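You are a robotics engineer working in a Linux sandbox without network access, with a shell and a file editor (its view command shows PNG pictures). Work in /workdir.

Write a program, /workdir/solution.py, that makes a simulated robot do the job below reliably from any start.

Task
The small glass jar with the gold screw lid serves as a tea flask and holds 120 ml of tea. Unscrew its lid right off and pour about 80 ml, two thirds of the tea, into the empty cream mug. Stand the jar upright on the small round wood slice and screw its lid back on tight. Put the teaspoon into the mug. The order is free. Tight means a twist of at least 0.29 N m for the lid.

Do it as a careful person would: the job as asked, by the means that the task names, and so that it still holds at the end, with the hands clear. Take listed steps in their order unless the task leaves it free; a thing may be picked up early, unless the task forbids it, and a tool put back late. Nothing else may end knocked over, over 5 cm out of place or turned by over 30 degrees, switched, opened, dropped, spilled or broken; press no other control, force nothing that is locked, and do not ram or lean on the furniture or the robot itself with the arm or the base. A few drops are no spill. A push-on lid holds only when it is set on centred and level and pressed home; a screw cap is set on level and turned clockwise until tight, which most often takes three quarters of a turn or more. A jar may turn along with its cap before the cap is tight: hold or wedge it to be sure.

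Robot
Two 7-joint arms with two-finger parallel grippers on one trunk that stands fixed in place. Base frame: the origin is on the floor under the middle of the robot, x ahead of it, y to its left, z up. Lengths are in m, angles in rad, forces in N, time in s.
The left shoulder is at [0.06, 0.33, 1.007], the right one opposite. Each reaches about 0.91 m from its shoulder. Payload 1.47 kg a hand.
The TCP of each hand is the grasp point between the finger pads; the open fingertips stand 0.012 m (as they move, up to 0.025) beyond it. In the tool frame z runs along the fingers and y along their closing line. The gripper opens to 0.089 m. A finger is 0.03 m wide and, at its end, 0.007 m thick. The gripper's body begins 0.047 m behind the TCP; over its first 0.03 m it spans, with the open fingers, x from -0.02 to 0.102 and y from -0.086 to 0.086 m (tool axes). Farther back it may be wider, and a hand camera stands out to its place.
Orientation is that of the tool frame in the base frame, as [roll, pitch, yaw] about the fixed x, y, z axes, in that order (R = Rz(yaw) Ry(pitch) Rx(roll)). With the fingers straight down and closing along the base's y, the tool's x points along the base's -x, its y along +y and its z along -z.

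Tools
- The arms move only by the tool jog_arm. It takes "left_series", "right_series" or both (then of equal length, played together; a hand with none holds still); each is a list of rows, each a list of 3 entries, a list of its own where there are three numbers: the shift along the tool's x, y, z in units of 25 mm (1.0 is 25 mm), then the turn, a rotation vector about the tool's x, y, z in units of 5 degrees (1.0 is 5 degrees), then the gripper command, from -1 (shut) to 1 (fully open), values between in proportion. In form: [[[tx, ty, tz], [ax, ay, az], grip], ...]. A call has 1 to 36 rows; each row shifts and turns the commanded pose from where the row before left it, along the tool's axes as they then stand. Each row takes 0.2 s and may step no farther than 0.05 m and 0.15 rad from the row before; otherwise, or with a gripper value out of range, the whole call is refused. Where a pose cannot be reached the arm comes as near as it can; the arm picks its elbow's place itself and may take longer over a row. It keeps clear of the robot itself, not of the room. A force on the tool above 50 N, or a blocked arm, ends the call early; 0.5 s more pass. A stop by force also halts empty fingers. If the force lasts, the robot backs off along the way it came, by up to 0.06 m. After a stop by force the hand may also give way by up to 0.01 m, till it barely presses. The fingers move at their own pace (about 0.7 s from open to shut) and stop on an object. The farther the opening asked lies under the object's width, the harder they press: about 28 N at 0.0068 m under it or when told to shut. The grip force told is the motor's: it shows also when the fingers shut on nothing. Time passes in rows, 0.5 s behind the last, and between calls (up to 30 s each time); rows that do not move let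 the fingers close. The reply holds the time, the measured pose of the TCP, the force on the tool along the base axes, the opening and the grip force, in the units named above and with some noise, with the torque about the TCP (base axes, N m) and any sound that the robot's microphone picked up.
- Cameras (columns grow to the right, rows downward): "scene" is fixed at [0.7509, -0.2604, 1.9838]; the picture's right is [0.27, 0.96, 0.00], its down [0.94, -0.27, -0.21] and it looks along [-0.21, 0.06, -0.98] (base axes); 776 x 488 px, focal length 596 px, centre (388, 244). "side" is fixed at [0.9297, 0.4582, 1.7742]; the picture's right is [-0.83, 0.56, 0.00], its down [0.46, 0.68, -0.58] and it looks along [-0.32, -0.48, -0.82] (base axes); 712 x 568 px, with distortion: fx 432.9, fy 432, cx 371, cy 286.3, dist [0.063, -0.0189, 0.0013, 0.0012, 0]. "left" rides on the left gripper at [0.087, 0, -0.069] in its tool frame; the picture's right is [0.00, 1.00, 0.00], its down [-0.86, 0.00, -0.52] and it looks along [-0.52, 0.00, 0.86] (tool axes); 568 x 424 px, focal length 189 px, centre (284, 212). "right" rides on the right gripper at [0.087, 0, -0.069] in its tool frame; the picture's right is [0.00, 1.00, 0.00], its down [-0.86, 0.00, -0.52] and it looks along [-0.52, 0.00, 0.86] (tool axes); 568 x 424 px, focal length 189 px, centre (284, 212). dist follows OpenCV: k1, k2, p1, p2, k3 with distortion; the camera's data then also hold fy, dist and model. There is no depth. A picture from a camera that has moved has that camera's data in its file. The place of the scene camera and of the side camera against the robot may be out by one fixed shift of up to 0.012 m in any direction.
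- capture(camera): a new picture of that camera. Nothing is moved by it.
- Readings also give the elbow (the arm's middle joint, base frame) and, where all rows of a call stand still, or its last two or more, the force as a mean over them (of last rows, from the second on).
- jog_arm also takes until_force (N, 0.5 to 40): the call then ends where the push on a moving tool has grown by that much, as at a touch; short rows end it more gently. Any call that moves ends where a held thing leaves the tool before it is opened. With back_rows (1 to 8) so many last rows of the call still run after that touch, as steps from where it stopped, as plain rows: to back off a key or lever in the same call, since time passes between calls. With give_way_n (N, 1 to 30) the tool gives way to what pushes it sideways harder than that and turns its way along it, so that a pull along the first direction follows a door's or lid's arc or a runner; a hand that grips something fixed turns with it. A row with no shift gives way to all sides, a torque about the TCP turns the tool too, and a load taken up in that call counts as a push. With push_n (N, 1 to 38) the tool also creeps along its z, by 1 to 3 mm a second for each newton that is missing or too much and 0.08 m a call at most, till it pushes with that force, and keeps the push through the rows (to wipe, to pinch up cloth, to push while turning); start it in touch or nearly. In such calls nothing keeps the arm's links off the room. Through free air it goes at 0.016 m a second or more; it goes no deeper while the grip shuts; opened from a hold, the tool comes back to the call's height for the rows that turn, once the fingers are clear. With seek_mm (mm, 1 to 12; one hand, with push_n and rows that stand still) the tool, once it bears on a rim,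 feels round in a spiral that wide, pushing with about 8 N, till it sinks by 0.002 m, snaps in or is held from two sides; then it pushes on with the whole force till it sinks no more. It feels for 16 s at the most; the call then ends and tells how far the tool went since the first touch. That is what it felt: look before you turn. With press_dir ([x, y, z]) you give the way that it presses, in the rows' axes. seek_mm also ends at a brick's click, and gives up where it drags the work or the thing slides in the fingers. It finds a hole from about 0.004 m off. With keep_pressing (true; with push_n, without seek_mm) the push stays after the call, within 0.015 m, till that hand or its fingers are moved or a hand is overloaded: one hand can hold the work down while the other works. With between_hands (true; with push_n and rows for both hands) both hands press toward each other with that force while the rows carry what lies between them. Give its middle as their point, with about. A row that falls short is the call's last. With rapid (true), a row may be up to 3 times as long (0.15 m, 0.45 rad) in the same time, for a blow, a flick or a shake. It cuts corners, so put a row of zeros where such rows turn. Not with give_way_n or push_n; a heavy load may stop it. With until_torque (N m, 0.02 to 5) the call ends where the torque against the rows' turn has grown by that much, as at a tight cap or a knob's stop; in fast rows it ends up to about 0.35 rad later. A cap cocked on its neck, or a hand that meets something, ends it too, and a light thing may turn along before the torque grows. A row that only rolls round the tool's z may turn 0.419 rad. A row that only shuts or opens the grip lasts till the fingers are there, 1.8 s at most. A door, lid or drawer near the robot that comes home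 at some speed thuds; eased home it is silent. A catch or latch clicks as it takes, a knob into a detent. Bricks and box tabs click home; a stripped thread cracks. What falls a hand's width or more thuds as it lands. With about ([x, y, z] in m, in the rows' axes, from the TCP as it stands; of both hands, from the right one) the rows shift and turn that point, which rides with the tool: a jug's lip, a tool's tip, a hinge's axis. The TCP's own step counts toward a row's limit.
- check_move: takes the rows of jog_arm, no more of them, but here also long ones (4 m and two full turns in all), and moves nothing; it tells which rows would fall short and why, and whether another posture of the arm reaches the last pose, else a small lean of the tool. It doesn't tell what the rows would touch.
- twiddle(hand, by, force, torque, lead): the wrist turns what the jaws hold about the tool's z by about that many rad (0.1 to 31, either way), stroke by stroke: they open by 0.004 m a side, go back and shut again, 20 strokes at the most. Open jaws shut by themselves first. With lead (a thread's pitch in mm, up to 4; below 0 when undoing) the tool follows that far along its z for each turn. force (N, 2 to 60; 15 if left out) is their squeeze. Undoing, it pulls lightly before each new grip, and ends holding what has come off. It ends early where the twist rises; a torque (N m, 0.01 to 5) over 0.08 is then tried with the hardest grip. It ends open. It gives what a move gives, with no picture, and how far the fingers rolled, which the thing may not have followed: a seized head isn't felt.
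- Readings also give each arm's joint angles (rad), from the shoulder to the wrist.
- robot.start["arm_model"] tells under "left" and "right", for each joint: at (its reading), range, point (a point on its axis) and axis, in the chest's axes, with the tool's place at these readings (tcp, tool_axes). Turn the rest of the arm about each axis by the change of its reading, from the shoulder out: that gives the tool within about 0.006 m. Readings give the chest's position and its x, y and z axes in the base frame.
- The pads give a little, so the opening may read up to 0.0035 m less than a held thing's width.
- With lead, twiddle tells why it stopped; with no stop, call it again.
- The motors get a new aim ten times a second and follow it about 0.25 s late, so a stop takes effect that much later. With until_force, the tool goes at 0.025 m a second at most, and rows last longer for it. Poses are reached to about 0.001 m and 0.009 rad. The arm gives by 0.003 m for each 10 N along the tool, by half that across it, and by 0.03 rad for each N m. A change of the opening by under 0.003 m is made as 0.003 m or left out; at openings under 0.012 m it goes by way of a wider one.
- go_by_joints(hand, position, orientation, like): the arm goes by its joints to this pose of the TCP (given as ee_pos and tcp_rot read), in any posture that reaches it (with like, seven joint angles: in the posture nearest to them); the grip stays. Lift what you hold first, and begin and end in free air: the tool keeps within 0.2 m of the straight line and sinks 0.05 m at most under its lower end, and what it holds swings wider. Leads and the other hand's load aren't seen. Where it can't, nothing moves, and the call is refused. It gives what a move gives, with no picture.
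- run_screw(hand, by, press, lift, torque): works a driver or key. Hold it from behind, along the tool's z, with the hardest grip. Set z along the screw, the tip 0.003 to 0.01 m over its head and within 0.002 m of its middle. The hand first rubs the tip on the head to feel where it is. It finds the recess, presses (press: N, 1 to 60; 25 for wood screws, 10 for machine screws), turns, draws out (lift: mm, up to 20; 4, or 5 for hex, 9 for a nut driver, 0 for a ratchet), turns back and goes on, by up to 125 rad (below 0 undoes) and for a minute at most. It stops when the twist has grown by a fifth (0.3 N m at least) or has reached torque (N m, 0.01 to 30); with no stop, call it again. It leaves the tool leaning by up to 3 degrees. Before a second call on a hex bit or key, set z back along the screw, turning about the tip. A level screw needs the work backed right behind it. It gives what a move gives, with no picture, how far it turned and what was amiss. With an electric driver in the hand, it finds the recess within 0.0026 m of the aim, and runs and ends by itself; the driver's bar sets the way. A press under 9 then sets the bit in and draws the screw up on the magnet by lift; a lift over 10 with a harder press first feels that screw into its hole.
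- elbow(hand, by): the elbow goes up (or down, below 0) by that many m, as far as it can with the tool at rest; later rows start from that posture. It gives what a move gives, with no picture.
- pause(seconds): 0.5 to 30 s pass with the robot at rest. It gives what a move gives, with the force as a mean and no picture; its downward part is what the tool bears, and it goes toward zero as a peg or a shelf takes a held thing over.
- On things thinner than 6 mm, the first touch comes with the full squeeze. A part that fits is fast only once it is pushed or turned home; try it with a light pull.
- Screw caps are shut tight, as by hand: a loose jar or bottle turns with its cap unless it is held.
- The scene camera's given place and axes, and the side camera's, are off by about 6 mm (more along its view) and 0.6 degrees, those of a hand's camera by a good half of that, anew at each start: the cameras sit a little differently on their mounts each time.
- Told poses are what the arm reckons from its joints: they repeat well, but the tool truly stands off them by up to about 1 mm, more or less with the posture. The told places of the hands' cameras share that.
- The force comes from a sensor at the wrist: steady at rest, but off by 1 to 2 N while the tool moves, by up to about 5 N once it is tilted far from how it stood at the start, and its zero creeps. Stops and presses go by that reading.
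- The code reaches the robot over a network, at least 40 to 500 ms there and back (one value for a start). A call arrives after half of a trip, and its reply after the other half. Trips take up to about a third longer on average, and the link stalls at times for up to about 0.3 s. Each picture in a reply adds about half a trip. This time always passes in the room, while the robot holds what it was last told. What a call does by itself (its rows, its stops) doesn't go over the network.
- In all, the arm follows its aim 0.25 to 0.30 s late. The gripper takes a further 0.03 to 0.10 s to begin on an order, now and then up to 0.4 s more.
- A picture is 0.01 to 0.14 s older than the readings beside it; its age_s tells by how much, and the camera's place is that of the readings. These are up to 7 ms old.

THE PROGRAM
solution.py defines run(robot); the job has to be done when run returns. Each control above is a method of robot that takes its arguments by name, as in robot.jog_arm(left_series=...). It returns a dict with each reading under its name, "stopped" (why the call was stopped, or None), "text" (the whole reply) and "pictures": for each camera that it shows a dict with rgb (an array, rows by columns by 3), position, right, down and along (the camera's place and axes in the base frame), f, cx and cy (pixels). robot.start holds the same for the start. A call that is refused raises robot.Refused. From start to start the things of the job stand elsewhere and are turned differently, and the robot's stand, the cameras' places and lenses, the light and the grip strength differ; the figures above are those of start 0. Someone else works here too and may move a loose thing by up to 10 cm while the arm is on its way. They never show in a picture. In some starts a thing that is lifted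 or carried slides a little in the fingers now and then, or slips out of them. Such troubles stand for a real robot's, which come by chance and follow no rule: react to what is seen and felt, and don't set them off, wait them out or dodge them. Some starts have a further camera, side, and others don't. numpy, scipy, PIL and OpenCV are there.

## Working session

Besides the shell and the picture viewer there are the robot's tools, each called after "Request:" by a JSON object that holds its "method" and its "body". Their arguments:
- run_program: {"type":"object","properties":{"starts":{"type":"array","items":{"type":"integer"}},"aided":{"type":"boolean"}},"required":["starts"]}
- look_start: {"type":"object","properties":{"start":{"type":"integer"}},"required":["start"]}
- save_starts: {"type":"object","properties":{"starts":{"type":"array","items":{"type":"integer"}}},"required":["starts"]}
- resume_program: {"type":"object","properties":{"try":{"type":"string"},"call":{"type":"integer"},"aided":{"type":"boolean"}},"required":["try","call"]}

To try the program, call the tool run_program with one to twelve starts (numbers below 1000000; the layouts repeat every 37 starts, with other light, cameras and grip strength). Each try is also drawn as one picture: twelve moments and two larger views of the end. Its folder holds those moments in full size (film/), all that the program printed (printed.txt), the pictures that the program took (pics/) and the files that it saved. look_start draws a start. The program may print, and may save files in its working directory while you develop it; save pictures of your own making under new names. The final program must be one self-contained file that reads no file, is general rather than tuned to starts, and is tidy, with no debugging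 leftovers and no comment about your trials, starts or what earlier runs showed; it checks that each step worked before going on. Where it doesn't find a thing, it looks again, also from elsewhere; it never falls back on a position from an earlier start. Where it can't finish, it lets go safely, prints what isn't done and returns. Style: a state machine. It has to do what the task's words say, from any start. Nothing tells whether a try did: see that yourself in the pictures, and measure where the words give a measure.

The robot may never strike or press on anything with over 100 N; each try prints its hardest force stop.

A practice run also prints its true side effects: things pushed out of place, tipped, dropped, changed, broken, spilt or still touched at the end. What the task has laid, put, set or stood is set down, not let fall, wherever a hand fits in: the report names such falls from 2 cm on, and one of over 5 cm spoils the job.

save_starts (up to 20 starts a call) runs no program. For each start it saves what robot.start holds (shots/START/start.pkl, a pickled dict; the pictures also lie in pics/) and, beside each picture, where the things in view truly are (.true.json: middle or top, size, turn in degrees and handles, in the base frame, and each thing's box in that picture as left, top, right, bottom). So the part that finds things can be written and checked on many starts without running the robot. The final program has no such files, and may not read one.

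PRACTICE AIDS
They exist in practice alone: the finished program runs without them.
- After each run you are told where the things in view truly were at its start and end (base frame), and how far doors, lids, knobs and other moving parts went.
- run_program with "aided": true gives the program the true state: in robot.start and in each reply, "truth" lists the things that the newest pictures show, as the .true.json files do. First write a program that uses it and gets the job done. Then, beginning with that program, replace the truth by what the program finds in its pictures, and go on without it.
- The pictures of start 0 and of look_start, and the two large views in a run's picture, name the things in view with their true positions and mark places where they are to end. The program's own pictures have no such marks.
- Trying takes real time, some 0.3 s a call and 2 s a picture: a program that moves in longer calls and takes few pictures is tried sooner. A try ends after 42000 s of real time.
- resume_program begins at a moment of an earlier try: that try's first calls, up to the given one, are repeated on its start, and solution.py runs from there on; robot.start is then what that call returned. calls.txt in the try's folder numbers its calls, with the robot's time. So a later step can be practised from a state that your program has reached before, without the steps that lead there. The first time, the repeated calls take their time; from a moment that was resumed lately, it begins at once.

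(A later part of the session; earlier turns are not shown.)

View /tmp/m0.png

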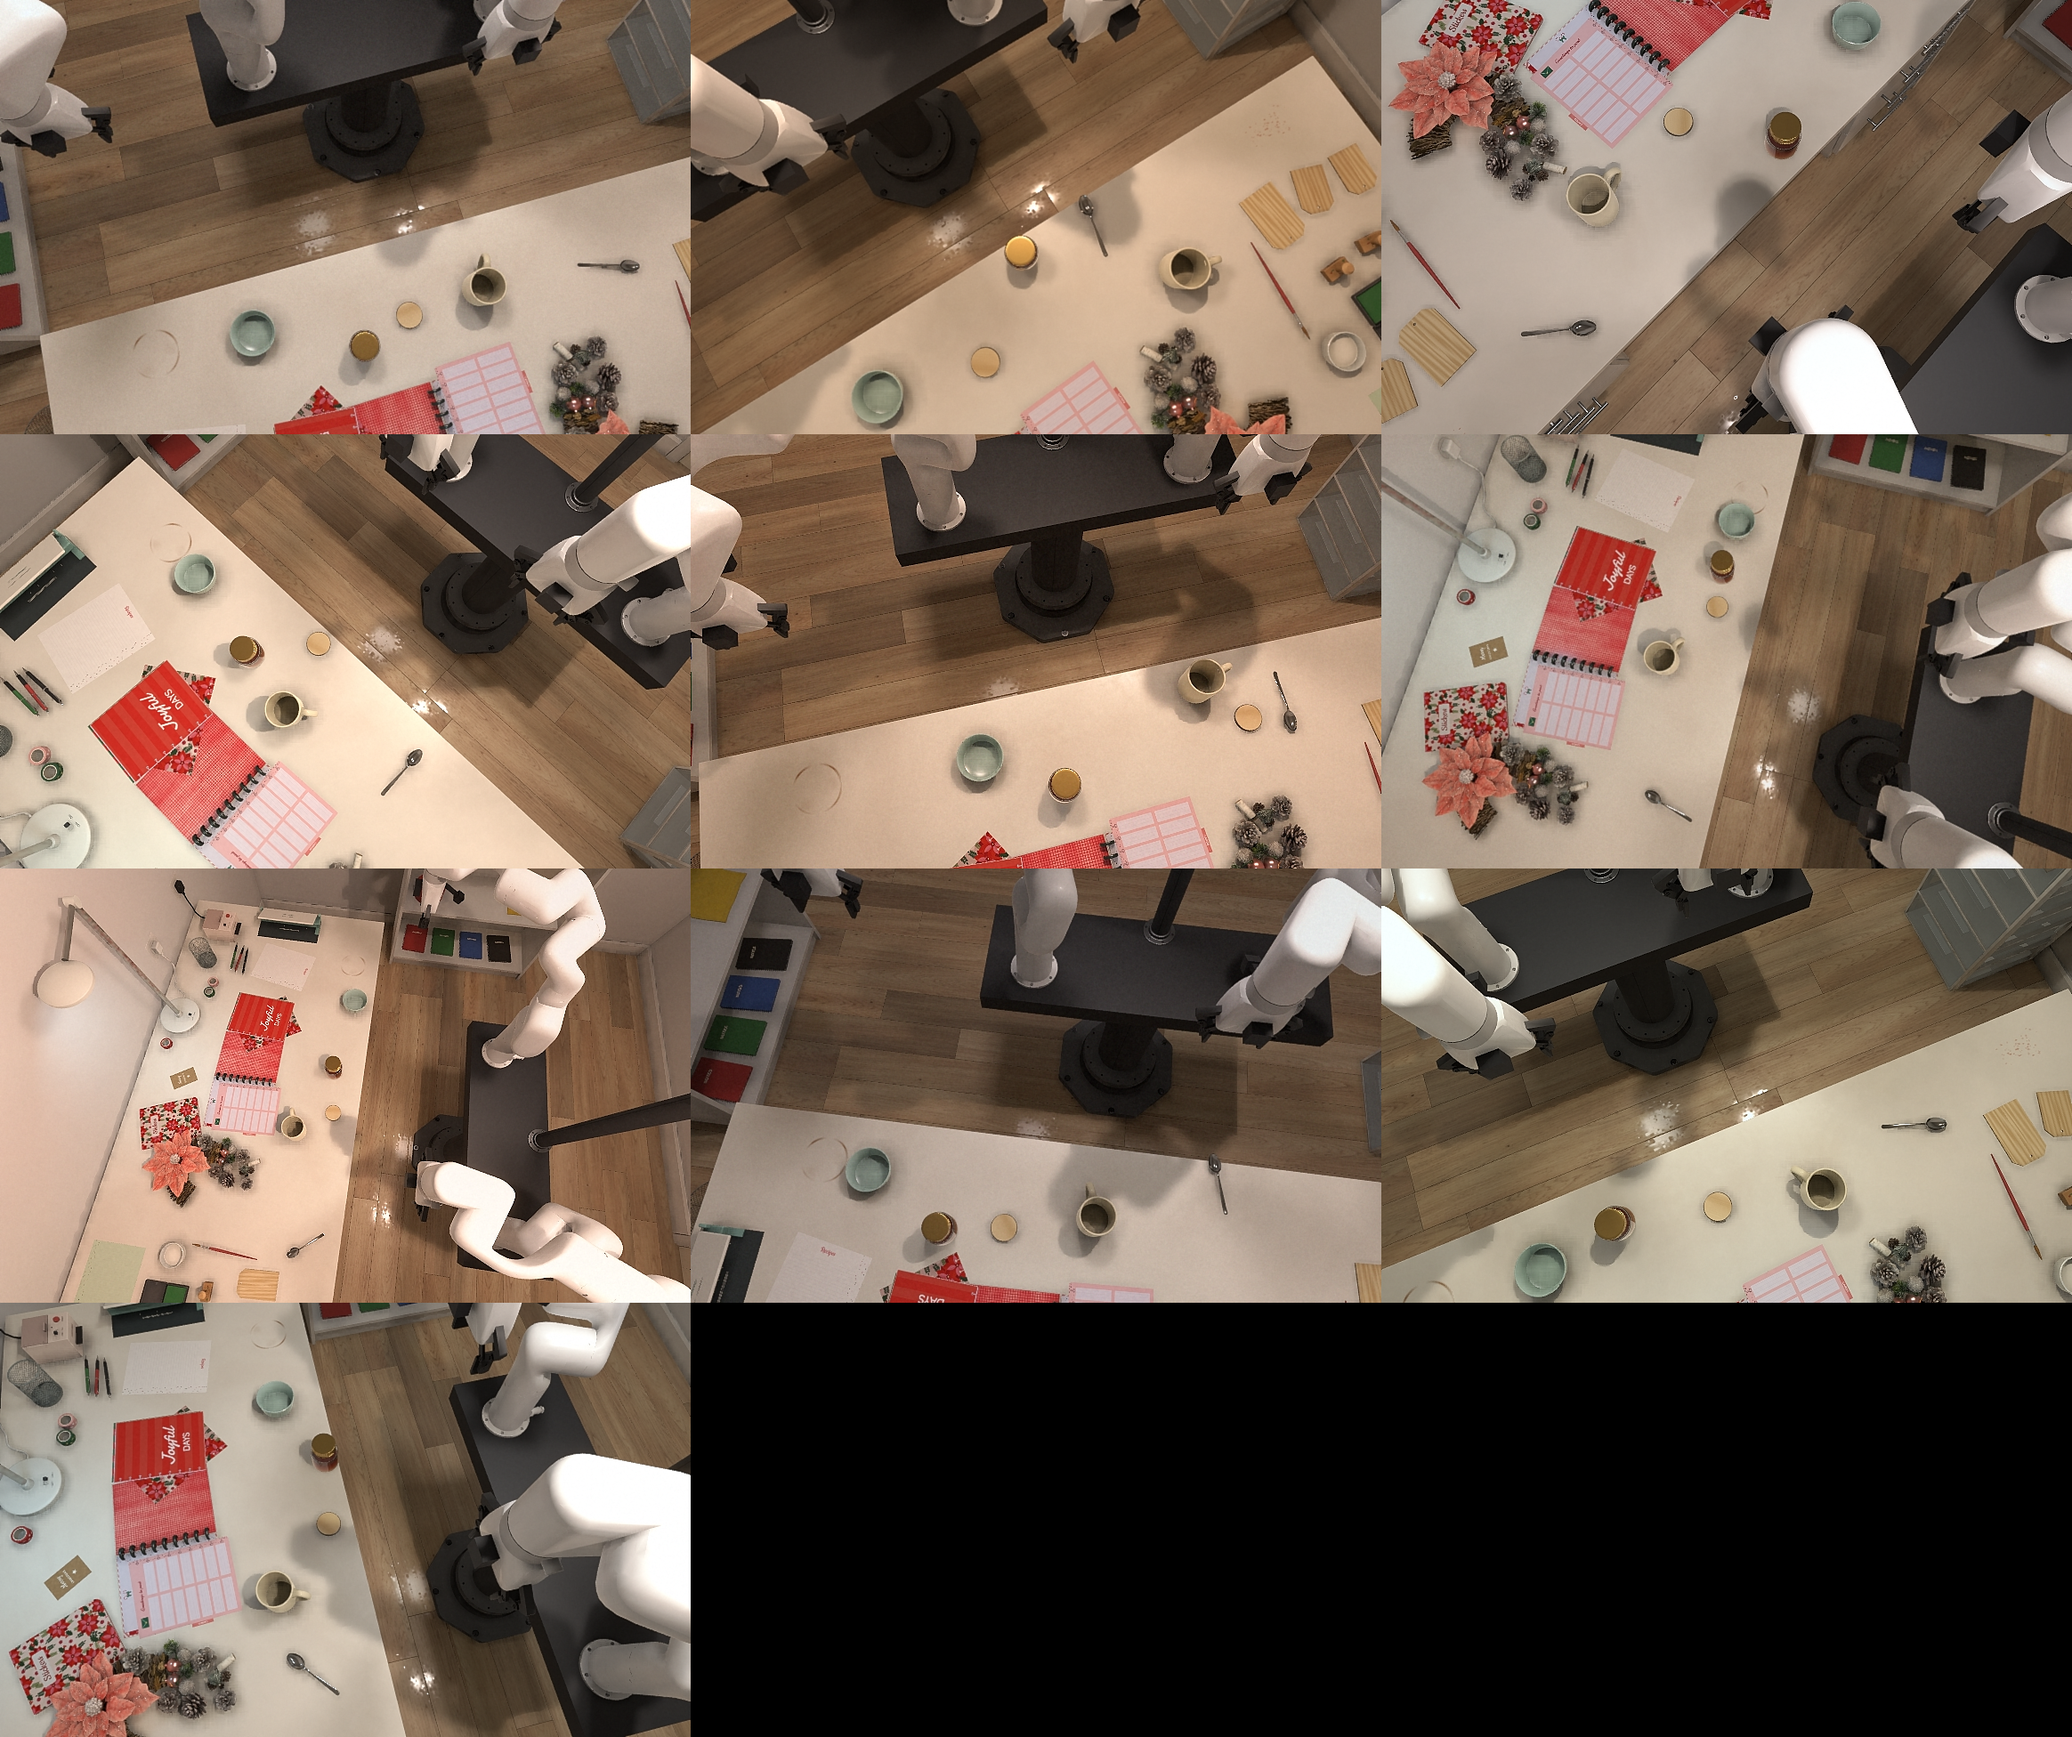

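Request:
{"method": "save_starts", "body": {"starts": [20,21,22,23,24,25,26,27,28,29,30,31,32,33,34,35,36,37,38,39]}}

```text
shots/20: start.pkl, pics/000_scene.true.json, pics/000_right.true.json, pics/000_left.true.json, pics/000_side.true.json
shots/21: start.pkl, pics/000_scene.true.json, pics/000_right.true.json, pics/000_left.true.json, pics/000_side.true.json
shots/22: start.pkl, pics/000_scene.true.json, pics/000_right.true.json, pics/000_left.true.json, pics/000_side.true.json
shots/23: start.pkl, pics/000_scene.true.json, pics/000_right.true.json, pics/000_left.true.json, pics/000_side.true.json
shots/24: start.pkl, pics/000_scene.true.json, pics/000_right.true.json, pics/000_left.true.json, pics/000_side.true.json
shots/25: start.pkl, pics/000_scene.true.json, pics/000_right.true.json, pics/000_left.true.json, pics/000_side.true.json
shots/26: start.pkl, pics/000_scene.true.json, pics/000_right.true.json, pics/000_left.true.json, pics/000_side.true.json
shots/27: start.pkl, pics/000_scene.true.json, pics/000_right.true.json, pics/000_left.true.json, pics/000_side.true.json
shots/28: start.pkl, pics/000_scene.true.json, pics/000_right.true.json, pics/000_left.true.json, pics/000_side.true.json
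shots/29: start.pkl, pics/000_scene.true.json, pics/000_right.true.json, pics/000_left.true.json, pics/000_side.true.json
shots/30: start.pkl, pics/000_scene.true.json, pics/000_right.true.json, pics/000_left.true.json, pics/000_side.true.json
shots/31: start.pkl, pics/000_scene.true.json, pics/000_right.true.json, pics/000_left.true.json, pics/000_side.true.json
shots/32: start.pkl, pics/000_scene.true.json, pics/000_right.true.json, pics/000_left.true.json, pics/000_side.true.json
shots/33: start.pkl, pics/000_scene.true.json, pics/000_right.true.json, pics/000_left.true.json, pics/000_side.true.json
shots/34: start.pkl, pics/000_scene.true.json, pics/000_right.true.json, pics/000_left.true.json, pics/000_side.true.json
shots/35: start.pkl, pics/000_scene.true.json, pics/000_right.true.json, pics/000_left.true.json, pics/000_side.true.json
shots/36: start.pkl, pics/000_scene.true.json, pics/000_right.true.json, pics/000_left.true.json, pics/000_side.true.json
shots/37: start.pkl, pics/000_scene.true.json, pics/000_right.true.json, pics/000_left.true.json, pics/000_side.true.json
shots/38: start.pkl, pics/000_scene.true.json, pics/000_right.true.json, pics/000_left.true.json, pics/000_side.true.json
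shots/39: start.pkl, pics/000_scene.true.json, pics/000_right.true.json, pics/000_left.true.json, pics/000_side.true.json
```

```bash
cd /workdir; cat > summ2.py <<'E'
import pickle,json,glob,sys,os,numpy as np
for s in sorted(int(x) for x in os.listdir('shots')):
    if s<20: continue
    d=pickle.load(open(f'shots/{s}/start.pkl','rb'))
    T={}
    for f in glob.glob(f'shots/{s}/pics/*.true.json'):
        for t in json.load(open(f))['things']: T.setdefault(t['name'],t).setdefault('cams',[]).append(f.split('_')[-1][:2])
    print(s,len(d['pictures']),' '.join(f"{n[:6]}{t['centre'][:2]}{int(t['yaw'])}" for n,t in T.items() if n!='lid'), T['mug']['foot_top_z'])
E
python3 summ2.py
python3 -c "
from PIL import Image
import json
W=Image.new('RGB',(200*8,200*6))
for i,s in enumerate([0,1,2,4,7,9,13,15,17,19,20,21]):
  for j,c in enumerate(['scene','side']):
    im=Image.open(f'shots/{s}/pics/000_{c}.png')
    T={t['name']:t for t in json.load(open(f'shots/{s}/pics/000_{c}.true.json'))['things']}
    for k,n in enumerate(['button jar','mug']):
      if n not in T: continue
      b=T[n]['box'];cx=(b[0]+b[2])//2;cy=(b[1]+b[3])//2
      W.paste(im.crop((cx-40,cy-40,cx+40,cy+40)).resize((200,200),Image.BICUBIC),(((i%2)*4+j*2+k)*200,(i//2)*200))
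W.save('/tmp/m.png')
"
```

```text
20 4 button[0.659, -0.412]-11 mug[0.649, -0.046]28 birch [0.806, 0.016]-118 teaspo[0.624, 0.195]126 [0.75, 0.845]
21 4 button[0.78, -0.324]148 mug[0.806, -0.039]92 birch [0.616, -0.395]50 teaspo[0.66, 0.3]-150 [0.75, 0.845]
22 4 button[0.81, -0.155]122 mug[0.838, 0.259]97 birch [0.674, 0.188]-114 teaspo[0.767, 0.409]-62 [0.75, 0.845]
23 4 button[0.618, 0.021]-105 mug[0.675, 0.171]-15 birch [0.782, 0.053]43 teaspo[0.595, 0.459]-91 [0.75, 0.845]
24 4 button[0.7, -0.238]-70 mug[0.805, -0.02]-106 birch [0.681, -0.118]153 teaspo[0.787, 0.216]-160 [0.75, 0.845]
25 4 button[0.765, -0.16]167 mug[0.712, 0.038]-19 birch [0.806, 0.264]-90 teaspo[0.724, 0.398]-173 [0.75, 0.845]
26 4 button[0.704, -0.175]101 mug[0.642, 0.183]-38 birch [0.746, -0.045]72 teaspo[0.813, 0.384]111 [0.75, 0.845]
27 4 button[0.637, -0.344]149 mug[0.734, 0.01]133 birch [0.77, -0.246]21 teaspo[0.695, 0.406]100 [0.75, 0.845]
28 4 button[0.708, -0.43]-3 mug[0.73, 0.001]129 birch [0.656, -0.14]19 teaspo[0.795, 0.18]148 [0.75, 0.845]
29 4 button[0.576, -0.232]-170 mug[0.744, 0.164]82 birch [0.728, -0.175]-107 teaspo[0.609, 0.104]4 [0.75, 0.845]
30 4 button[0.659, -0.271]-130 mug[0.651, -0.008]117 birch [0.798, -0.174]80 teaspo[0.757, 0.418]71 [0.75, 0.845]
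31 4 button[0.749, -0.077]-139 mug[0.578, 0.159]-116 birch [0.649, -0.14]108 teaspo[0.709, 0.331]4 [0.75, 0.845]
32 4 button[0.71, -0.12]60 mug[0.831, 0.085]98 birch [0.869, -0.057]36 teaspo[0.656, 0.219]-75 [0.75, 0.845]
33 4 button[0.734, -0.35]-45 mug[0.638, -0.065]40 birch [0.773, -0.006]-134 teaspo[0.702, 0.283]112 [0.75, 0.845]
34 4 button[0.725, -0.349]-21 mug[0.698, 0.073]144 birch [0.681, -0.073]14 teaspo[0.783, 0.308]104 [0.75, 0.845]
35 4 button[0.726, -0.194]90 mug[0.823, 0.015]67 birch [0.828, -0.325]62 teaspo[0.75, 0.351]37 [0.75, 0.845]
36 4 button[0.737, -0.13]-91 mug[0.717, 0.154]151 birch [0.748, 0.006]16 teaspo[0.687, 0.503]12 [0.75, 0.845]
37 4 button[0.797, -0.242]166 mug[0.729, 0.051]161 birch [0.76, -0.125]101 teaspo[0.774, 0.35]73 [0.75, 0.845]
38 4 button[0.615, 0.116]-146 mug[0.819, 0.39]74 birch [0.763, -0.063]-125 teaspo[0.645, 0.276]169 [0.75, 0.845]
39 4 button[0.643, -0.218]94 mug[0.807, 0.108]-83 birch [0.823, -0.107]139 teaspo[0.686, 0.336]-131 [0.75, 0.845]
```

View /tmp/m.png

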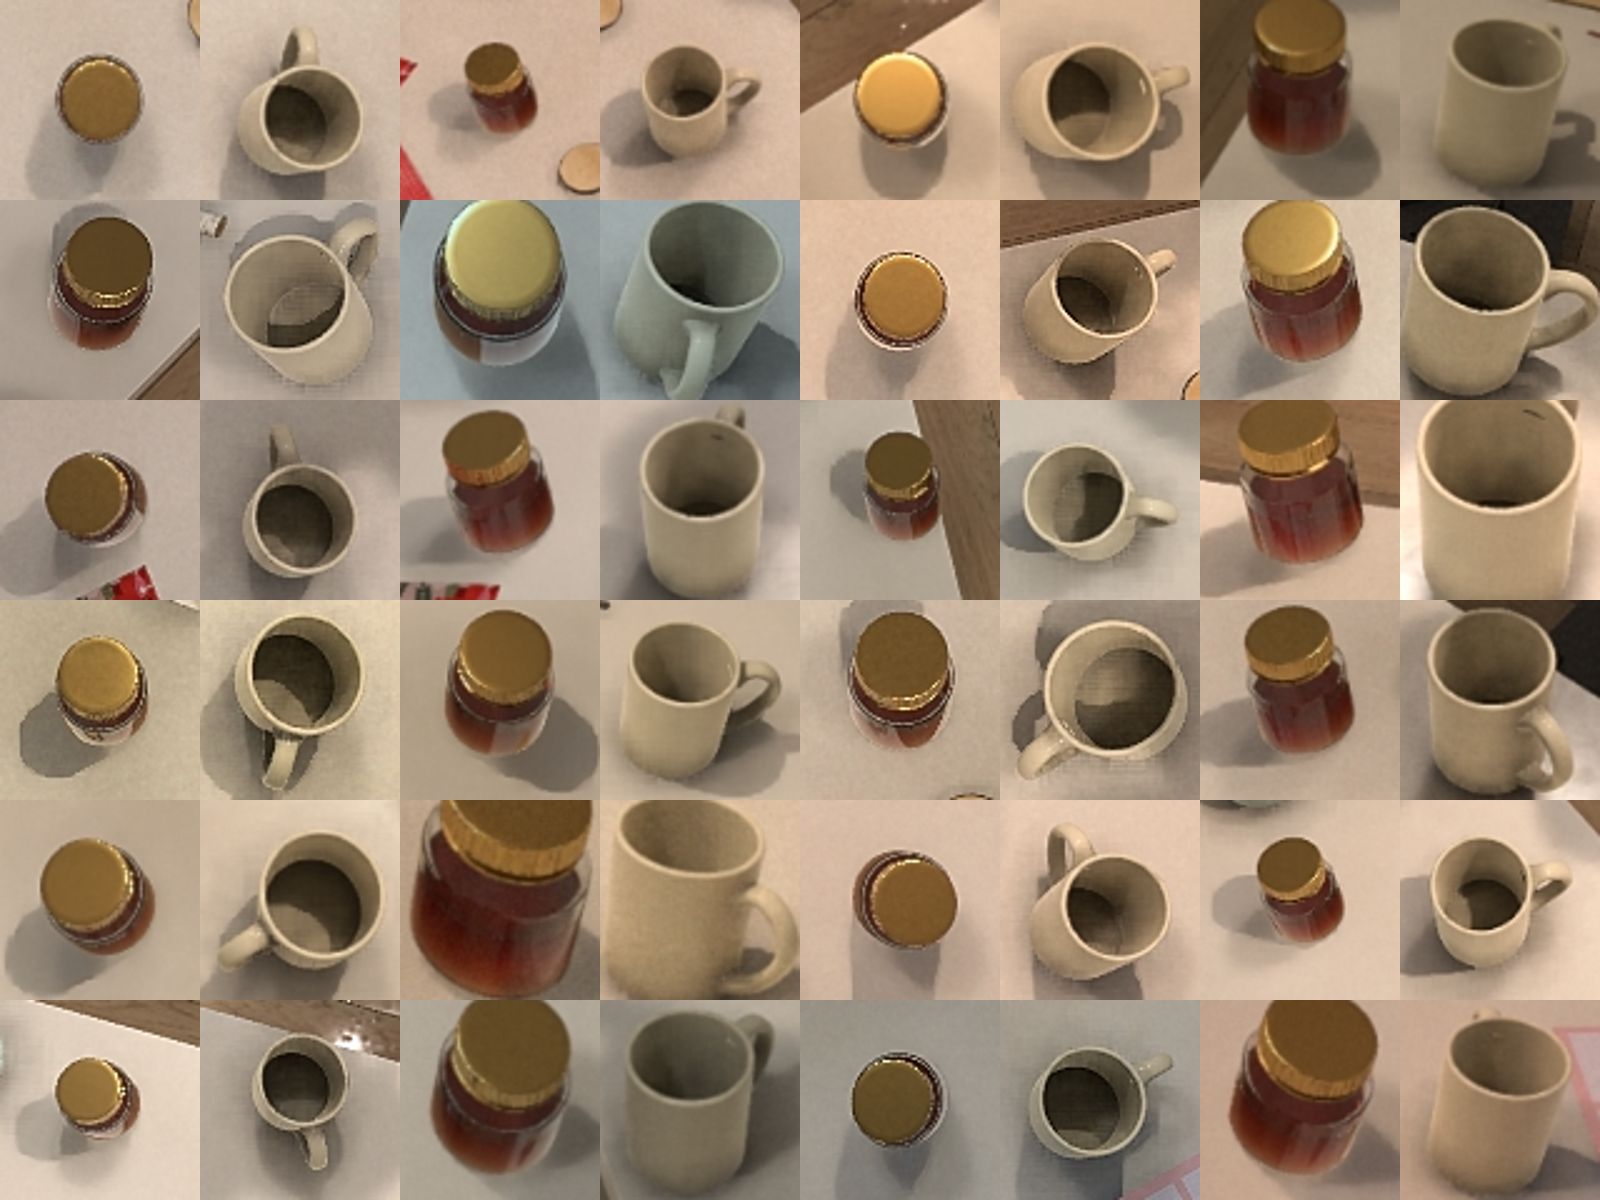

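```bash
mkdir -p /workdir/dev; cd /workdir; cat > dev/base.py <<'E'
import numpy as np, cv2, pickle, time
from scipy.spatial.transform import Rotation as Rot
UP=np.array([0,0,1.])
def unit(v):
    v=np.asarray(v,float); return v/np.linalg.norm(v)
def rv(v): return Rot.from_rotvec(np.asarray(v,float)).as_matrix()
def logR(R): return Rot.from_matrix(R).as_rotvec()
def tool(heading,lean,roll=0.):
    """fingers down, leaned so that they point toward heading; camera outward/up for roll=0"""
    h=np.radians(heading);l=np.radians(lean)
    f=np.array([np.cos(h),np.sin(h),0])
    z=f*np.sin(l)-UP*np.cos(l); x=f*np.cos(l)+UP*np.sin(l)
    return np.column_stack([x,np.cross(z,x),z])@rv([0,0,np.radians(roll)])
class Bot:
    def __init__(s,robot):
        s.r=robot; s.last=robot.start; s.grip={h:(1. if robot.start[h+'_grasp_force']<5 else -1.) for h in('left','right')}
        s.truth={}
        s.note(robot.start)
    def note(s,rep):
        if 'left_ee_pos' in rep: s.last=rep
        t=rep.get('truth')
        if t:
            for x in (t['things'] if isinstance(t,dict) and 'things' in t else t):
                if isinstance(x,dict): s.truth[x['name']]=x
        return rep
    def pose(s,h):
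        return np.array(s.last[h+'_ee_pos']),Rot.from_euler('xyz',s.last[h+'_tcp_rot']).as_matrix()
    def show(s,tag,h=None):
        L=s.last
        for k in ([h] if h else ['left','right']):
            print(tag,'t',L['time_s'],k,L[k+'_ee_pos'],L[k+'_tcp_rot'],'F',L[k+'_contact_force'],'T',L[k+'_wrist_torque'],'w',L[k+'_grip_width'],L[k+'_grasp_force'],'q',L[k+'_joint angles'],L['stopped'])
    def rows(s,h,poses,step=0.04,turn=0.13):
        p,R=s.pose(h); out=[]
        for p1,R1 in poses:
            p1=np.asarray(p1,float)
            a=logR(R.T@R1); n=max(1,int(np.ceil(max(np.linalg.norm(p1-p)/step,np.linalg.norm(a)/turn))))
            d=(p1-p)/n
            for i in range(n):
                out.append([(R.T@d/0.025).tolist(),(np.degrees(a/n)/5).tolist(),s.grip[h]]); R=R@rv(a/n)
            p=p1
        return out
    def play(s,h,rows,**kw):
        for i in range(0,len(rows),36):
            rep=s.note(s.r.jog_arm(**{h+'_series':rows[i:i+36]},**kw))
            if rep['stopped']: print('STOP',rep['stopped']); break
        return rep
    def move(s,h,p,R=None,step=0.04,turn=0.13,**kw):
        if R is None: R=s.pose(h)[1]
        rep=s.play(h,s.rows(h,[(p,R)],step,turn),**kw)
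        q,Q=s.pose(h); e=np.linalg.norm(q-p); a=np.linalg.norm(logR(Q.T@R))
        if e>0.002 or a>0.015: print('  off',h,np.round(q-p,4),round(a,3))
        return rep
    def setgrip(s,h,w,n=1):
        s.grip[h]=float(np.clip(2*w/0.089-1,-1,1))
        return s.play(h,[[[0,0,0],[0,0,0],s.grip[h]]]*n)
    def cap(s,c):
        return s.note(s.r.capture(camera=c))['pictures'][c]
E
cat > dev/e1.py <<'E'
def run(robot):
    b=Bot(robot)
    print(robot.start.get('truth'))
    print([a for a in dir(robot) if not a.startswith('_')])
    rep=b.move('right',[0.45,-0.25,1.05],tool(0,0,180)); print(rep['text'],list(rep),list(rep['pictures']))
    rep=robot.check_move(right_series=[[[0,0,0],[0,0,-34],1],[[20,0,0],[0,0,0],1]]); print(rep['text'],list(rep))
    rep=b.note(robot.go_by_joints(hand='right',position=[0.55,-0.25,1.0],orientation=Rot.from_matrix(tool(0,20)).as_euler('xyz').tolist())); print(rep['text'])
    j=np.array(b.truth['button jar']['centre'])
    for back in (0.16,0.08):
        R=tool(7,35); b.move('right',[j[0],j[1],0.845]-R[:,2]*back,R); b.show('a','right'); 
        rep=b.note(robot.capture(camera='right')); print(rep['text'],list(rep))
    s=np.array(b.truth['birch slice']['centre'])
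    R=tool(15,35); b.move('right',[s[0],s[1],0.85]-R[:,2]*0.06,R); b.cap('right')
    b.move('right',[0.5,-0.25,1.05],tool(0,20))
    b.note(robot.go_by_joints(hand='left',position=[0.55,0.25,1.0],orientation=Rot.from_matrix(tool(0,20)).as_euler('xyz').tolist())); b.show('l','left')
    m=np.array(b.truth['mug']['centre'])
    R=tool(-20,35); b.move('left',[m[0],m[1],0.85]-R[:,2]*0.08,R); b.cap('left')
    m=np.array(b.truth['teaspoon']['centre'])
    R=tool(0,35); b.move('left',[m[0],m[1],0.85]-R[:,2]*0.08,R); b.cap('left')
    b.move('left',[m[0]-0.02,m[1],0.80],R); b.cap('left')
    R=tool(-17,55); b.move('left',[m[0]-0.08,m[1]+0.02,0.79],R); b.cap('left'); b.show('l','left')
    b.move('left',[0.55,0.3,1.0],tool(0,20))
    # look at the right gripper
    b.move('left',[0.5,0.10,1.02],tool(-90,110)); b.show('l','left')
    b.move('right',[0.5,-0.12,1.0],tool(0,0)); b.cap('left'); b.cap('side')
    b.move('right',[0.5,-0.12,1.0],tool(-90,0)); b.cap('left')
    b.setgrip('right',0.058); b.cap('left'); b.show('g','right')
    b.setgrip('right',0.0); b.cap('left'); b.show('g','right')
    for i in range(4):
        rep=b.note(robot.pause(seconds=3)); b.show('p')
    print(rep['text'])
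E
cat dev/base.py dev/e1.py > solution.py
```

```text
(no output)
```

Request:
{"method": "run_program", "body": {"starts": [0], "aided": true}}

```text
start 0: the program ran to its end; ended at 55 s after 34 calls; force stops 0; side effects: none; picture: runs/003_start0/film.png
truly, at the start (base frame, m): button jar middle [0.797, -0.242, 0.794], turned 166.0 degrees; mug middle [0.729, 0.051, 0.797], turned 161.0 degrees; birch slice middle [0.76, -0.125, 0.754], turned 101.0 degrees; teaspoon middle [0.774, 0.35, 0.757], turned 73.0 degrees
truly, at the end (base frame, m): button jar middle [0.797, -0.242, 0.794], turned 166.0 degrees; mug middle [0.729, 0.051, 0.797], turned 161.0 degrees; birch slice middle [0.76, -0.125, 0.754], turned 101.0 degrees; teaspoon middle [0.774, 0.35, 0.757], turned 73.0 degrees; lid middle [0.797, -0.242, 0.834], turned 166.0 degrees
truly, parts that move: planner back cover turns from 0 (shut) to 190 (open) degrees: 184.8 at the start, 184.8 to 184.8 on the way, 184.8 at the end; planner front cover turns from -2 (shut) to 190 (open) degrees: 184.8 at the start, 184.8 to 184.8 on the way, 184.8 at the end
, 1.0002] [3.14, 0.0, -1.574] F [-0.3, -0.2, -0.1] T [0.02, -0.05, 0.0] w 0.0581 0.2 q [0.899, 0.044, -0.463, 1.899, 0.021, 1.206, 2.002] None
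g t 40.5 right [0.4995, -0.1203, 1.0002] [3.14, 0.0, -1.574] F [-0.1, 0.2, 0.0] T [-0.04, -0.01, 0.01] w 0.0 22.1 q [0.899, 0.044, -0.463, 1.899, 0.021, 1.206, 2.002] None
p t 44.3 left [0.5011, 0.0999, 1.0208] [0.017, -1.227, 1.564] F [-0.4, 0.3, -0.3] T [0.1, 0.05, 0.09] w 0.0888 0.2 q [-0.562, 0.457, 0.545, 2.22, 1.585, 1.695, -2.597] None
p t 44.3 right [0.4996, -0.1203, 1.0002] [3.14, 0.0, -1.574] F [-0.2, -0.1, 0.0] T [0.01, -0.03, 0.0] w 0.0 22.1 q [0.899, 0.044, -0.463, 1.899, 0.021, 1.206, 2.002] None
p t 47.9 left [0.5011, 0.0999, 1.0208] [0.017, -1.227, 1.564] F [-0.3, 0.5, -0.4] T [0.1, 0.05, 0.08] w 0.0888 0.1 q [-0.562, 0.457, 0.545, 2.22, 1.585, 1.695, -2.597] None
p t 47.9 right [0.4996, -0.1203, 1.0002] [3.14, 0.0, -1.574] F [-0.1, 0.0, 0.0] T [-0.03, -0.01, 0.0] w 0.0 22.1 q [0.899, 0.044, -0.463, 1.899, 0.021, 1.206, 2.002] None
p t 51.5 left [0.5011, 0.0999, 1.0208] [0.017, -1.227, 1.564] F [-0.3, 0.9, -0.2] T [0.15, 0.05, 0.07] w 0.0888 0.0 q [-0.562, 0.457, 0.545, 2.22, 1.585, 1.695, -2.597] None
p t 51.5 right [0.4995, -0.1203, 1.0002] [3.14, 0.0, -1.574] F [-0.4, 0.1, -0.2] T [-0.02, -0.05, 0.0] w 0.0 22.3 q [0.899, 0.044, -0.463, 1.899, 0.021, 1.206, 2.002] None
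p t 55.1 left [0.5011, 0.0999, 1.0208] [0.017, -1.227, 1.564] F [0.0, 0.6, -0.4] T [0.12, 0.03, 0.03] w 0.0888 0.1 q [-0.562, 0.457, 0.545, 2.22, 1.585, 1.695, -2.597] None
p t 55.1 right [0.4995, -0.1204, 1.0002] [3.14, 0.0, -1.574] F [-0.2, 0.2, 0.0] T [-0.04, -0.04, 0.01] w 0.0 21.8 q [0.899, 0.044, -0.463, 1.899, 0.021, 1.206, 2.002] None
time_s: 55.1
left_ee_pos: [0.5011, 0.0999, 1.0208]
left_tcp_rot: [0.017, -1.227, 1.564]
left_contact_force: [0.0, 0.6, -0.4]
left_mean force: [-0.16, 0.57, -0.35]
left_wrist_torque: [0.12, 0.03, 0.03]
left_grip_width: 0.0888
left_grasp_force: 0.1
left_joint angles: [-0.562, 0.457, 0.545, 2.22, 1.585, 1.695, -2.597]
left_elbow: [0.218, 0.397, 1.2499]
right_ee_pos: [0.4995, -0.1204, 1.0002]
right_tcp_rot: [3.14, 0.0, -1.574]
right_contact_force: [-0.2, 0.2, 0.0]
right_mean force: [-0.23, 0.03, -0.08]
right_wrist_torque: [-0.04, -0.04, 0.01]
right_grip_width: 0.0
right_grasp_force: 21.8
right_joint angles: [0.899, 0.044, -0.463, 1.899, 0.021, 1.206, 2.002]
right_elbow: [0.1159, -0.2979, 1.298]
chest position: [-0.0001, -0.0001, 1.007]
chest axes: [[1.0, 0.0, 0.0], [0.0, 1.0, 0.0], [0.0, 0.0, 1.0]]
```

```bash
cd /workdir/runs/003_start0; ls . pics; grep -v -E "^(left|right)_|^chest|^p t|^g t" printed.txt | cut -c1-900 | head -40; head -c 1500 calls.txt
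```

```text
.:
calls.txt
film
film.png
pics
printed.txt
solution.py

pics:
000_left.json
000_left.png
000_right.json
000_right.png
000_scene.json
000_scene.png
000_side.json
000_side.png
006_right.json
006_right.png
008_right.json
008_right.png
010_right.json
010_right.png
016_left.json
016_left.png
018_left.json
018_left.png
020_left.json
020_left.png
023_left.json
023_left.png
028_left.json
028_left.png
029_side.json
029_side.png
032_left.json
032_left.png
034_left.json
034_left.png
036_left.json
036_left.png
[{'name': 'button jar', 'centre': [0.797, -0.242, 0.794], 'size': [0.068, 0.068, 0.088], 'yaw': 166.0, 'tilt': 0, 'foot_top_z': [0.75, 0.838]}, {'name': 'mug', 'centre': [0.729, 0.051, 0.797], 'size': [0.116, 0.078, 0.095], 'yaw': 161.0, 'tilt': 0, 'foot_top_z': [0.75, 0.845], 'handles': [[0.679, 0.069, 0.805]]}, {'name': 'birch slice', 'centre': [0.76, -0.125, 0.754], 'size': [0.06, 0.058, 0.008], 'yaw': 101.0, 'tilt': 0, 'foot_top_z': [0.75, 0.758]}, {'name': 'teaspoon', 'centre': [0.774, 0.35, 0.757], 'size': [0.14, 0.029, 0.014], 'yaw': 73.0, 'tilt': 0, 'foot_top_z': [0.75, 0.764], 'handles': [[0.768, 0.331, 0.757]]}]
['Refused', 'start']
time_s: 2.9
right joints allow a turn about the tool's z of: [0.698, -6.283]
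right hand would fall short: row 2 (row 2: the arm is stretched; short by 0.23 m and 0.0 rad; no clear posture reaches the last pose from here) ['stopped', 'text', 'right hand would fall short', 'truth', 'pictures']
time_s: 6.9
a t 8.4 right [0.7055, -0.2529, 0.9759] [-3.135, -0.611, 0.119] F [0.7, -0.7, -0.2] T [0.07, 0.12, 0.06] w 0.0888 0.0 q [0.485, 0.278, -0.379, 1.946, 0.276, 0.335, -0.202] None
taken ['stopped', 'text', 'taken', 'truth', 'pictures']
a t 9.8 right [0.7521, -0.2485, 0.9114] [-3.138, -0.614, 0.12] F [0.7, -0.8, -0.1] T [0.07, 0.11, 0.05] w 0.0888 0.1 q [0.403, 0.52, -0.297, 1.787, 0.438, 0.258, -0.323] None
taken ['stopped', 'text', 'taken', 'truth', 'pictures']
l t 17.1 left [0.5506, 0.2504, 1.0003] [3.14, -0.346, -0.004] F [0.0, 0.4, 0.0] T [-0.01, -0.01, -0.05] w 0.0888 0.0 q [-1.119, -0.463, 1.176, 2.206, 0.55, 0.827, -0.229] None
l t 24.6 left [0.6937, 0.3699, 0.7912] [-3.138, -0.96, -0.297] F [-0.1, 1.1, 0.3] T [0.06, 0.0, -0.15] w 0.0888 0.0 q [-2.578, -0.74, 2.398, 2.011, 2.325, 0.747, -2.236] None
l t 31.0 left [0.5011, 0.0995, 1.0209] [0.012, -1.225, 1.568] F [-0.2, 0.3, -0.5] T [0.09, 0.03, 0.07] w 0.0888 0.1 q [-0.56, 0.459, 0.545, 2.218, 1.583, 1.696, -2.599] None
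time_s: 55.1
1 2.9 s jog_arm
2 3.0 s check_move
3 6.9 s go_by_joints
4 8.4 s jog_arm
5 8.5 s capture
6 9.8 s jog_arm
7 9.9 s capture
8 11.2 s jog_arm
9 11.3 s capture
10 13.7 s jog_arm
11 17.1 s go_by_joints
12 19.1 s jog_arm
13 19.2 s capture
14 21.5 s jog_arm
15 21.6 s capture
16 23.0 s jog_arm
17 23.1 s capture
18 24.6 s jog_arm
19 24.7 s capture
20 26.9 s jog_arm
21 31.0 s jog_arm
22 33.3 s jog_arm
23 33.4 s capture
24 33.5 s capture
25 37.7 s jog_arm
26 37.8 s capture
27 39.1 s jog_arm
28 39.2 s capture
29 40.5 s jog_arm
30 40.6 s capture
31 44.3 s pause
32 47.9 s pause
33 51.5 s pause
34 55.1 s pause
```

```bash
cd /workdir; cat > mont.py <<'E'
import sys
from PIL import Image,ImageDraw
out=sys.argv[1];cols=int(sys.argv[2]);sc=float(sys.argv[3]);fs=sys.argv[4:]
ims=[Image.open(f).convert('RGB') for f in fs]
w=int(ims[0].width*sc);h=int(ims[0].height*sc)
W=Image.new('RGB',(w*cols,h*((len(ims)+cols-1)//cols)))
for i,(im,f) in enumerate(zip(ims,fs)):
    im=im.resize((w,h),Image.BICUBIC); ImageDraw.Draw(im).text((3,3),f[-38:],fill=(0,255,0)); W.paste(im,((i%cols)*w,(i//cols)*h))
W.save(out)
E
python3 mont.py /tmp/m.png 3 1 $(ls runs/003_start0/pics/*.png | grep -v 000_ | head -12)
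```

```text
(no output)
```

View /tmp/m.png

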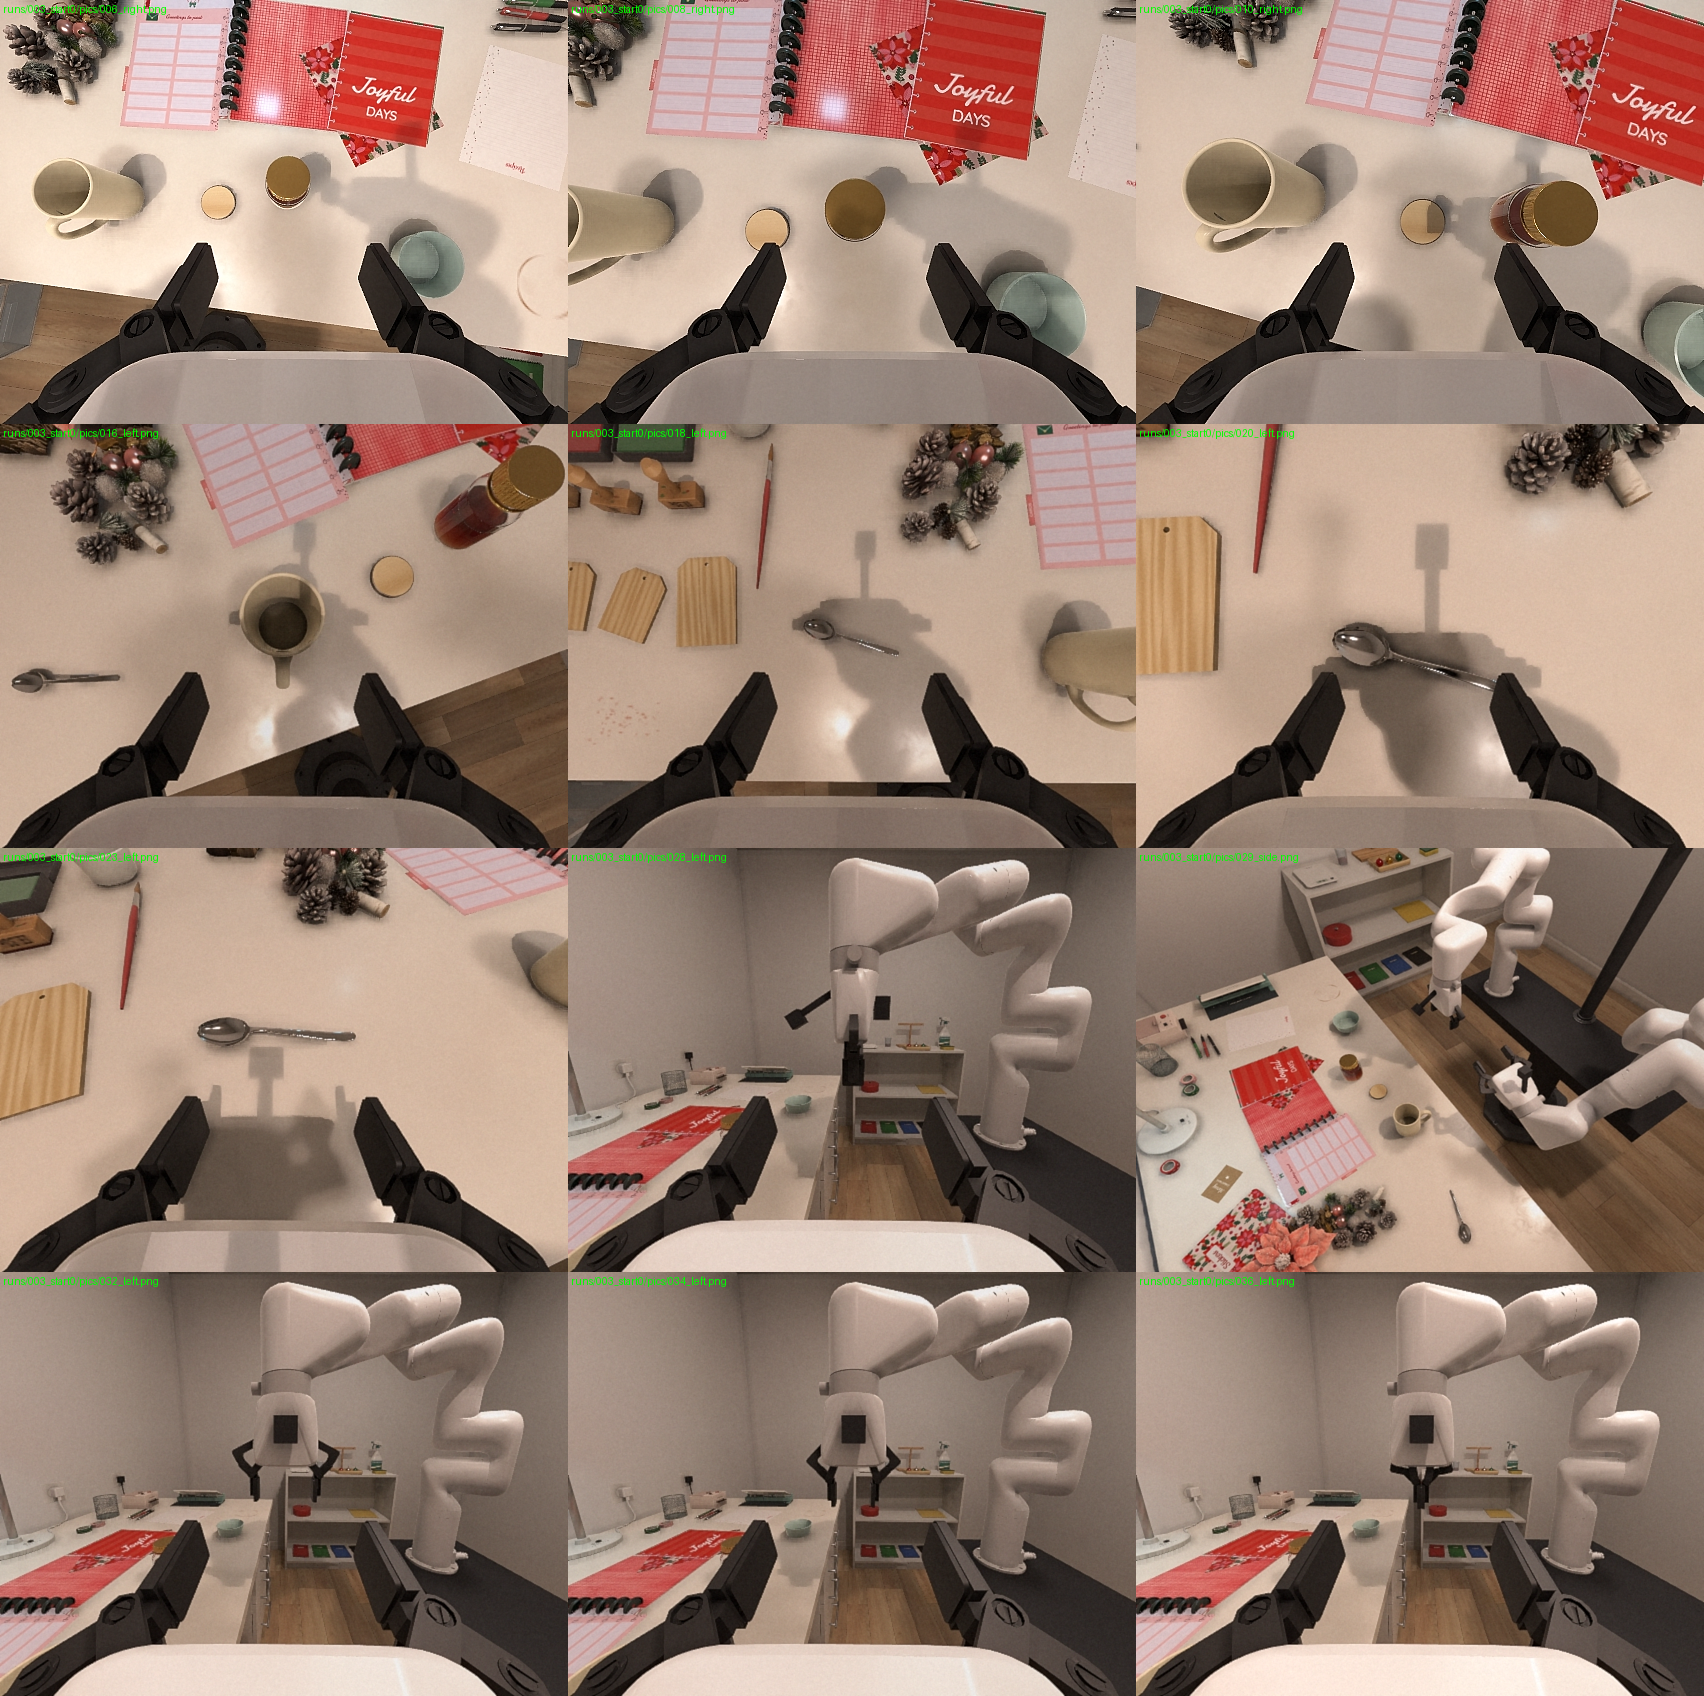

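```bash
cd /workdir; cat >> dev/base.py <<'E'
SH={'left':np.array([0.06,0.33,1.007]),'right':np.array([0.06,-0.33,1.007])}
def az(h,p): return np.degrees(np.arctan2(p[1]-SH[h][1],p[0]-SH[h][0]))
def dist(h,p): return np.hypot(p[1]-SH[h][1],p[0]-SH[h][0])
class Kin:
    def __init__(s,start,h):
        m=start['arm_model'][h]; c=np.array(start['chest position'])
        s.at=np.array(m['at']); s.rng=np.array(m['range']); s.P=np.array(m['point'])+c; s.A=np.array([unit(a) for a in m['axis']])
        s.p=np.array(m['tcp'])+c; s.R=Rot.from_matrix(np.array(m['tool_axes']).T).as_matrix(); s.h=h; s.sg=np.sign(s.A[0][2])
    def fk(s,q):
        Rs=Rot.from_rotvec(s.A*(q-s.at)[:,None]).as_matrix()
        R=np.eye(3);t=np.zeros(3);P=[];A=[]
        for i in range(7):
            P.append(R@s.P[i]+t);A.append(R@s.A[i])
            t=t+R@(s.P[i]-Rs[i]@s.P[i]);R=R@Rs[i]
        return R@s.p+t,R@s.R,np.array(P),np.array(A)
    def ik(s,p,R,q,lock3=True):
        q=np.array(q,float)
        for i in range(80):
            c,C,P,A=s.fk(q); e=np.r_[p-c,0.3*logR(R@C.T)]
            if np.linalg.norm(e)<2e-4: return q
            J=np.vstack([np.cross(A,c-P).T,0.3*A.T])
            W=np.array([1,1,0.1 if lock3 else 1,1,1,1,1]); J=J*W
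            d=W*(J.T@np.linalg.solve(J@J.T+1e-4*np.eye(6),e)); d*=min(1,0.3/np.abs(d).max())
            q=np.clip(q+d,s.rng[:,0]+0.03,s.rng[:,1]-0.03)
        return None
def goj(b,h,p,R,like):
    rep=b.note(b.r.go_by_joints(hand=h,position=list(map(float,p)),orientation=Rot.from_matrix(R).as_euler('xyz').tolist(),like=list(map(float,like))))
    return rep
def plain(b,h,p,R):
    k=Kin(b.r.start,h); q=k.ik(np.array(p),R,[k.sg*np.radians(az(h,p)),0.3,0,1.7,0,0.8,0]); return goj(b,h,p,R,q)
def tr(b,n,cam='scene'):
    b.cap(cam); t=b.truth.get(n); print('   TRUE',n,t and (t['centre'],t['yaw'],t['tilt'],t['foot_top_z'])); return np.array(t['centre'])
E
cat > dev/e2.py <<'E'
def run(robot):
    b=Bot(robot)
    j=np.array(b.truth['button jar']['centre']); s=np.array(b.truth['birch slice']['centre'])
    h=min(SH,key=lambda k:dist(k,j))
    for k,y in (('left',0.42),('right',-0.42)): plain(b,k,[0.55,y,1.08],tool(0,25))
    lean=float(np.clip((dist(h,j)-0.66)/0.15*35,10,40)); R=tool(az(h,j),lean)
    plain(b,h,[j[0]-0.05,j[1],0.98],tool(az(h,j),35))
    j=tr(b,'button jar',h)
    l=np.radians(lean)
    def grasp(j,R):
        f=unit(R[:,2]*[1,1,0])
        # lowest corner of the finger 2 mm under the lid's lower edge
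        c=np.array([j[0],j[1],0.824])+f*0.015*max(0,1-lean/40)
        return c-R[:,2]*0.019+R[:,0]*0.015*1 if False else np.array([j[0],j[1],0.824+0.019*np.cos(l)+0.015*np.sin(l)])-f*0.012*np.sin(l)
    g=grasp(j,R)
    b.move(h,g+UP*0.05,R); j=tr(b,'button jar',h); g=grasp(j,R); b.move(h,g+UP*0.05,R)
    b.move(h,g,R,step=0.015); b.setgrip(h,0); b.show('grip',h); 
    b.move(h,g+UP*0.13,R,step=0.015); b.show('lift',h); tr(b,'button jar',h)
    b.move(h,g+UP*0.13+[-0.03,0.1,0],R,step=0.015); b.show('carry',h)
    b.move(h,g+UP*0.13,R,step=0.015); b.show('carry',h); tr(b,'button jar',h)
    b.move(h,g+UP*0.015,R,step=0.015)
    b.move(h,g-UP*0.005,R,step=0.002,until_force=4); b.show('down',h)
    b.setgrip(h,0.089); b.move(h,g+UP*0.13,R)
    if h=='right': plain(b,h,[0.55,-0.42,1.08],tool(0,25))
    h='left'
    p=np.array(b.truth['teaspoon']['centre'])
    plain(b,h,[p[0]-0.05,p[1],0.98],tool(az(h,p),35))
    p=tr(b,'teaspoon',h); t=b.truth['teaspoon']; u=np.array([np.cos(np.radians(t['yaw'])),np.sin(np.radians(t['yaw'])),0])
    g=p-u*0.05
    if dist(h,g)>0.70: return
    hd=t['yaw'] if abs(t['yaw'])<90 else t['yaw']-180
    R=tool(hd,0); b.grip[h]=-0.4
    b.move(h,[g[0],g[1],0.87],R); b.move(h,[g[0],g[1],0.79],R)
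    b.move(h,[g[0],g[1],0.765],R,step=0.002,until_force=4); b.show('touch',h)
    g=b.pose(h)[0]+UP*0.003; b.move(h,g,R); b.setgrip(h,0); b.show('grip',h)
    b.move(h,g+UP*0.1,R,step=0.015); b.show('lift',h); tr(b,'teaspoon',h)
    b.move(h,g+UP*0.1+[-0.02,0.08,0],R,step=0.015); b.move(h,g+UP*0.1,R,step=0.015);  tr(b,'teaspoon',h)
    b.move(h,g+UP*0.002,R,step=0.015); b.setgrip(h,0.03); b.move(h,g+UP*0.1,R)
E
cat dev/base.py dev/e2.py > solution.py
```

```text
(no output)
```

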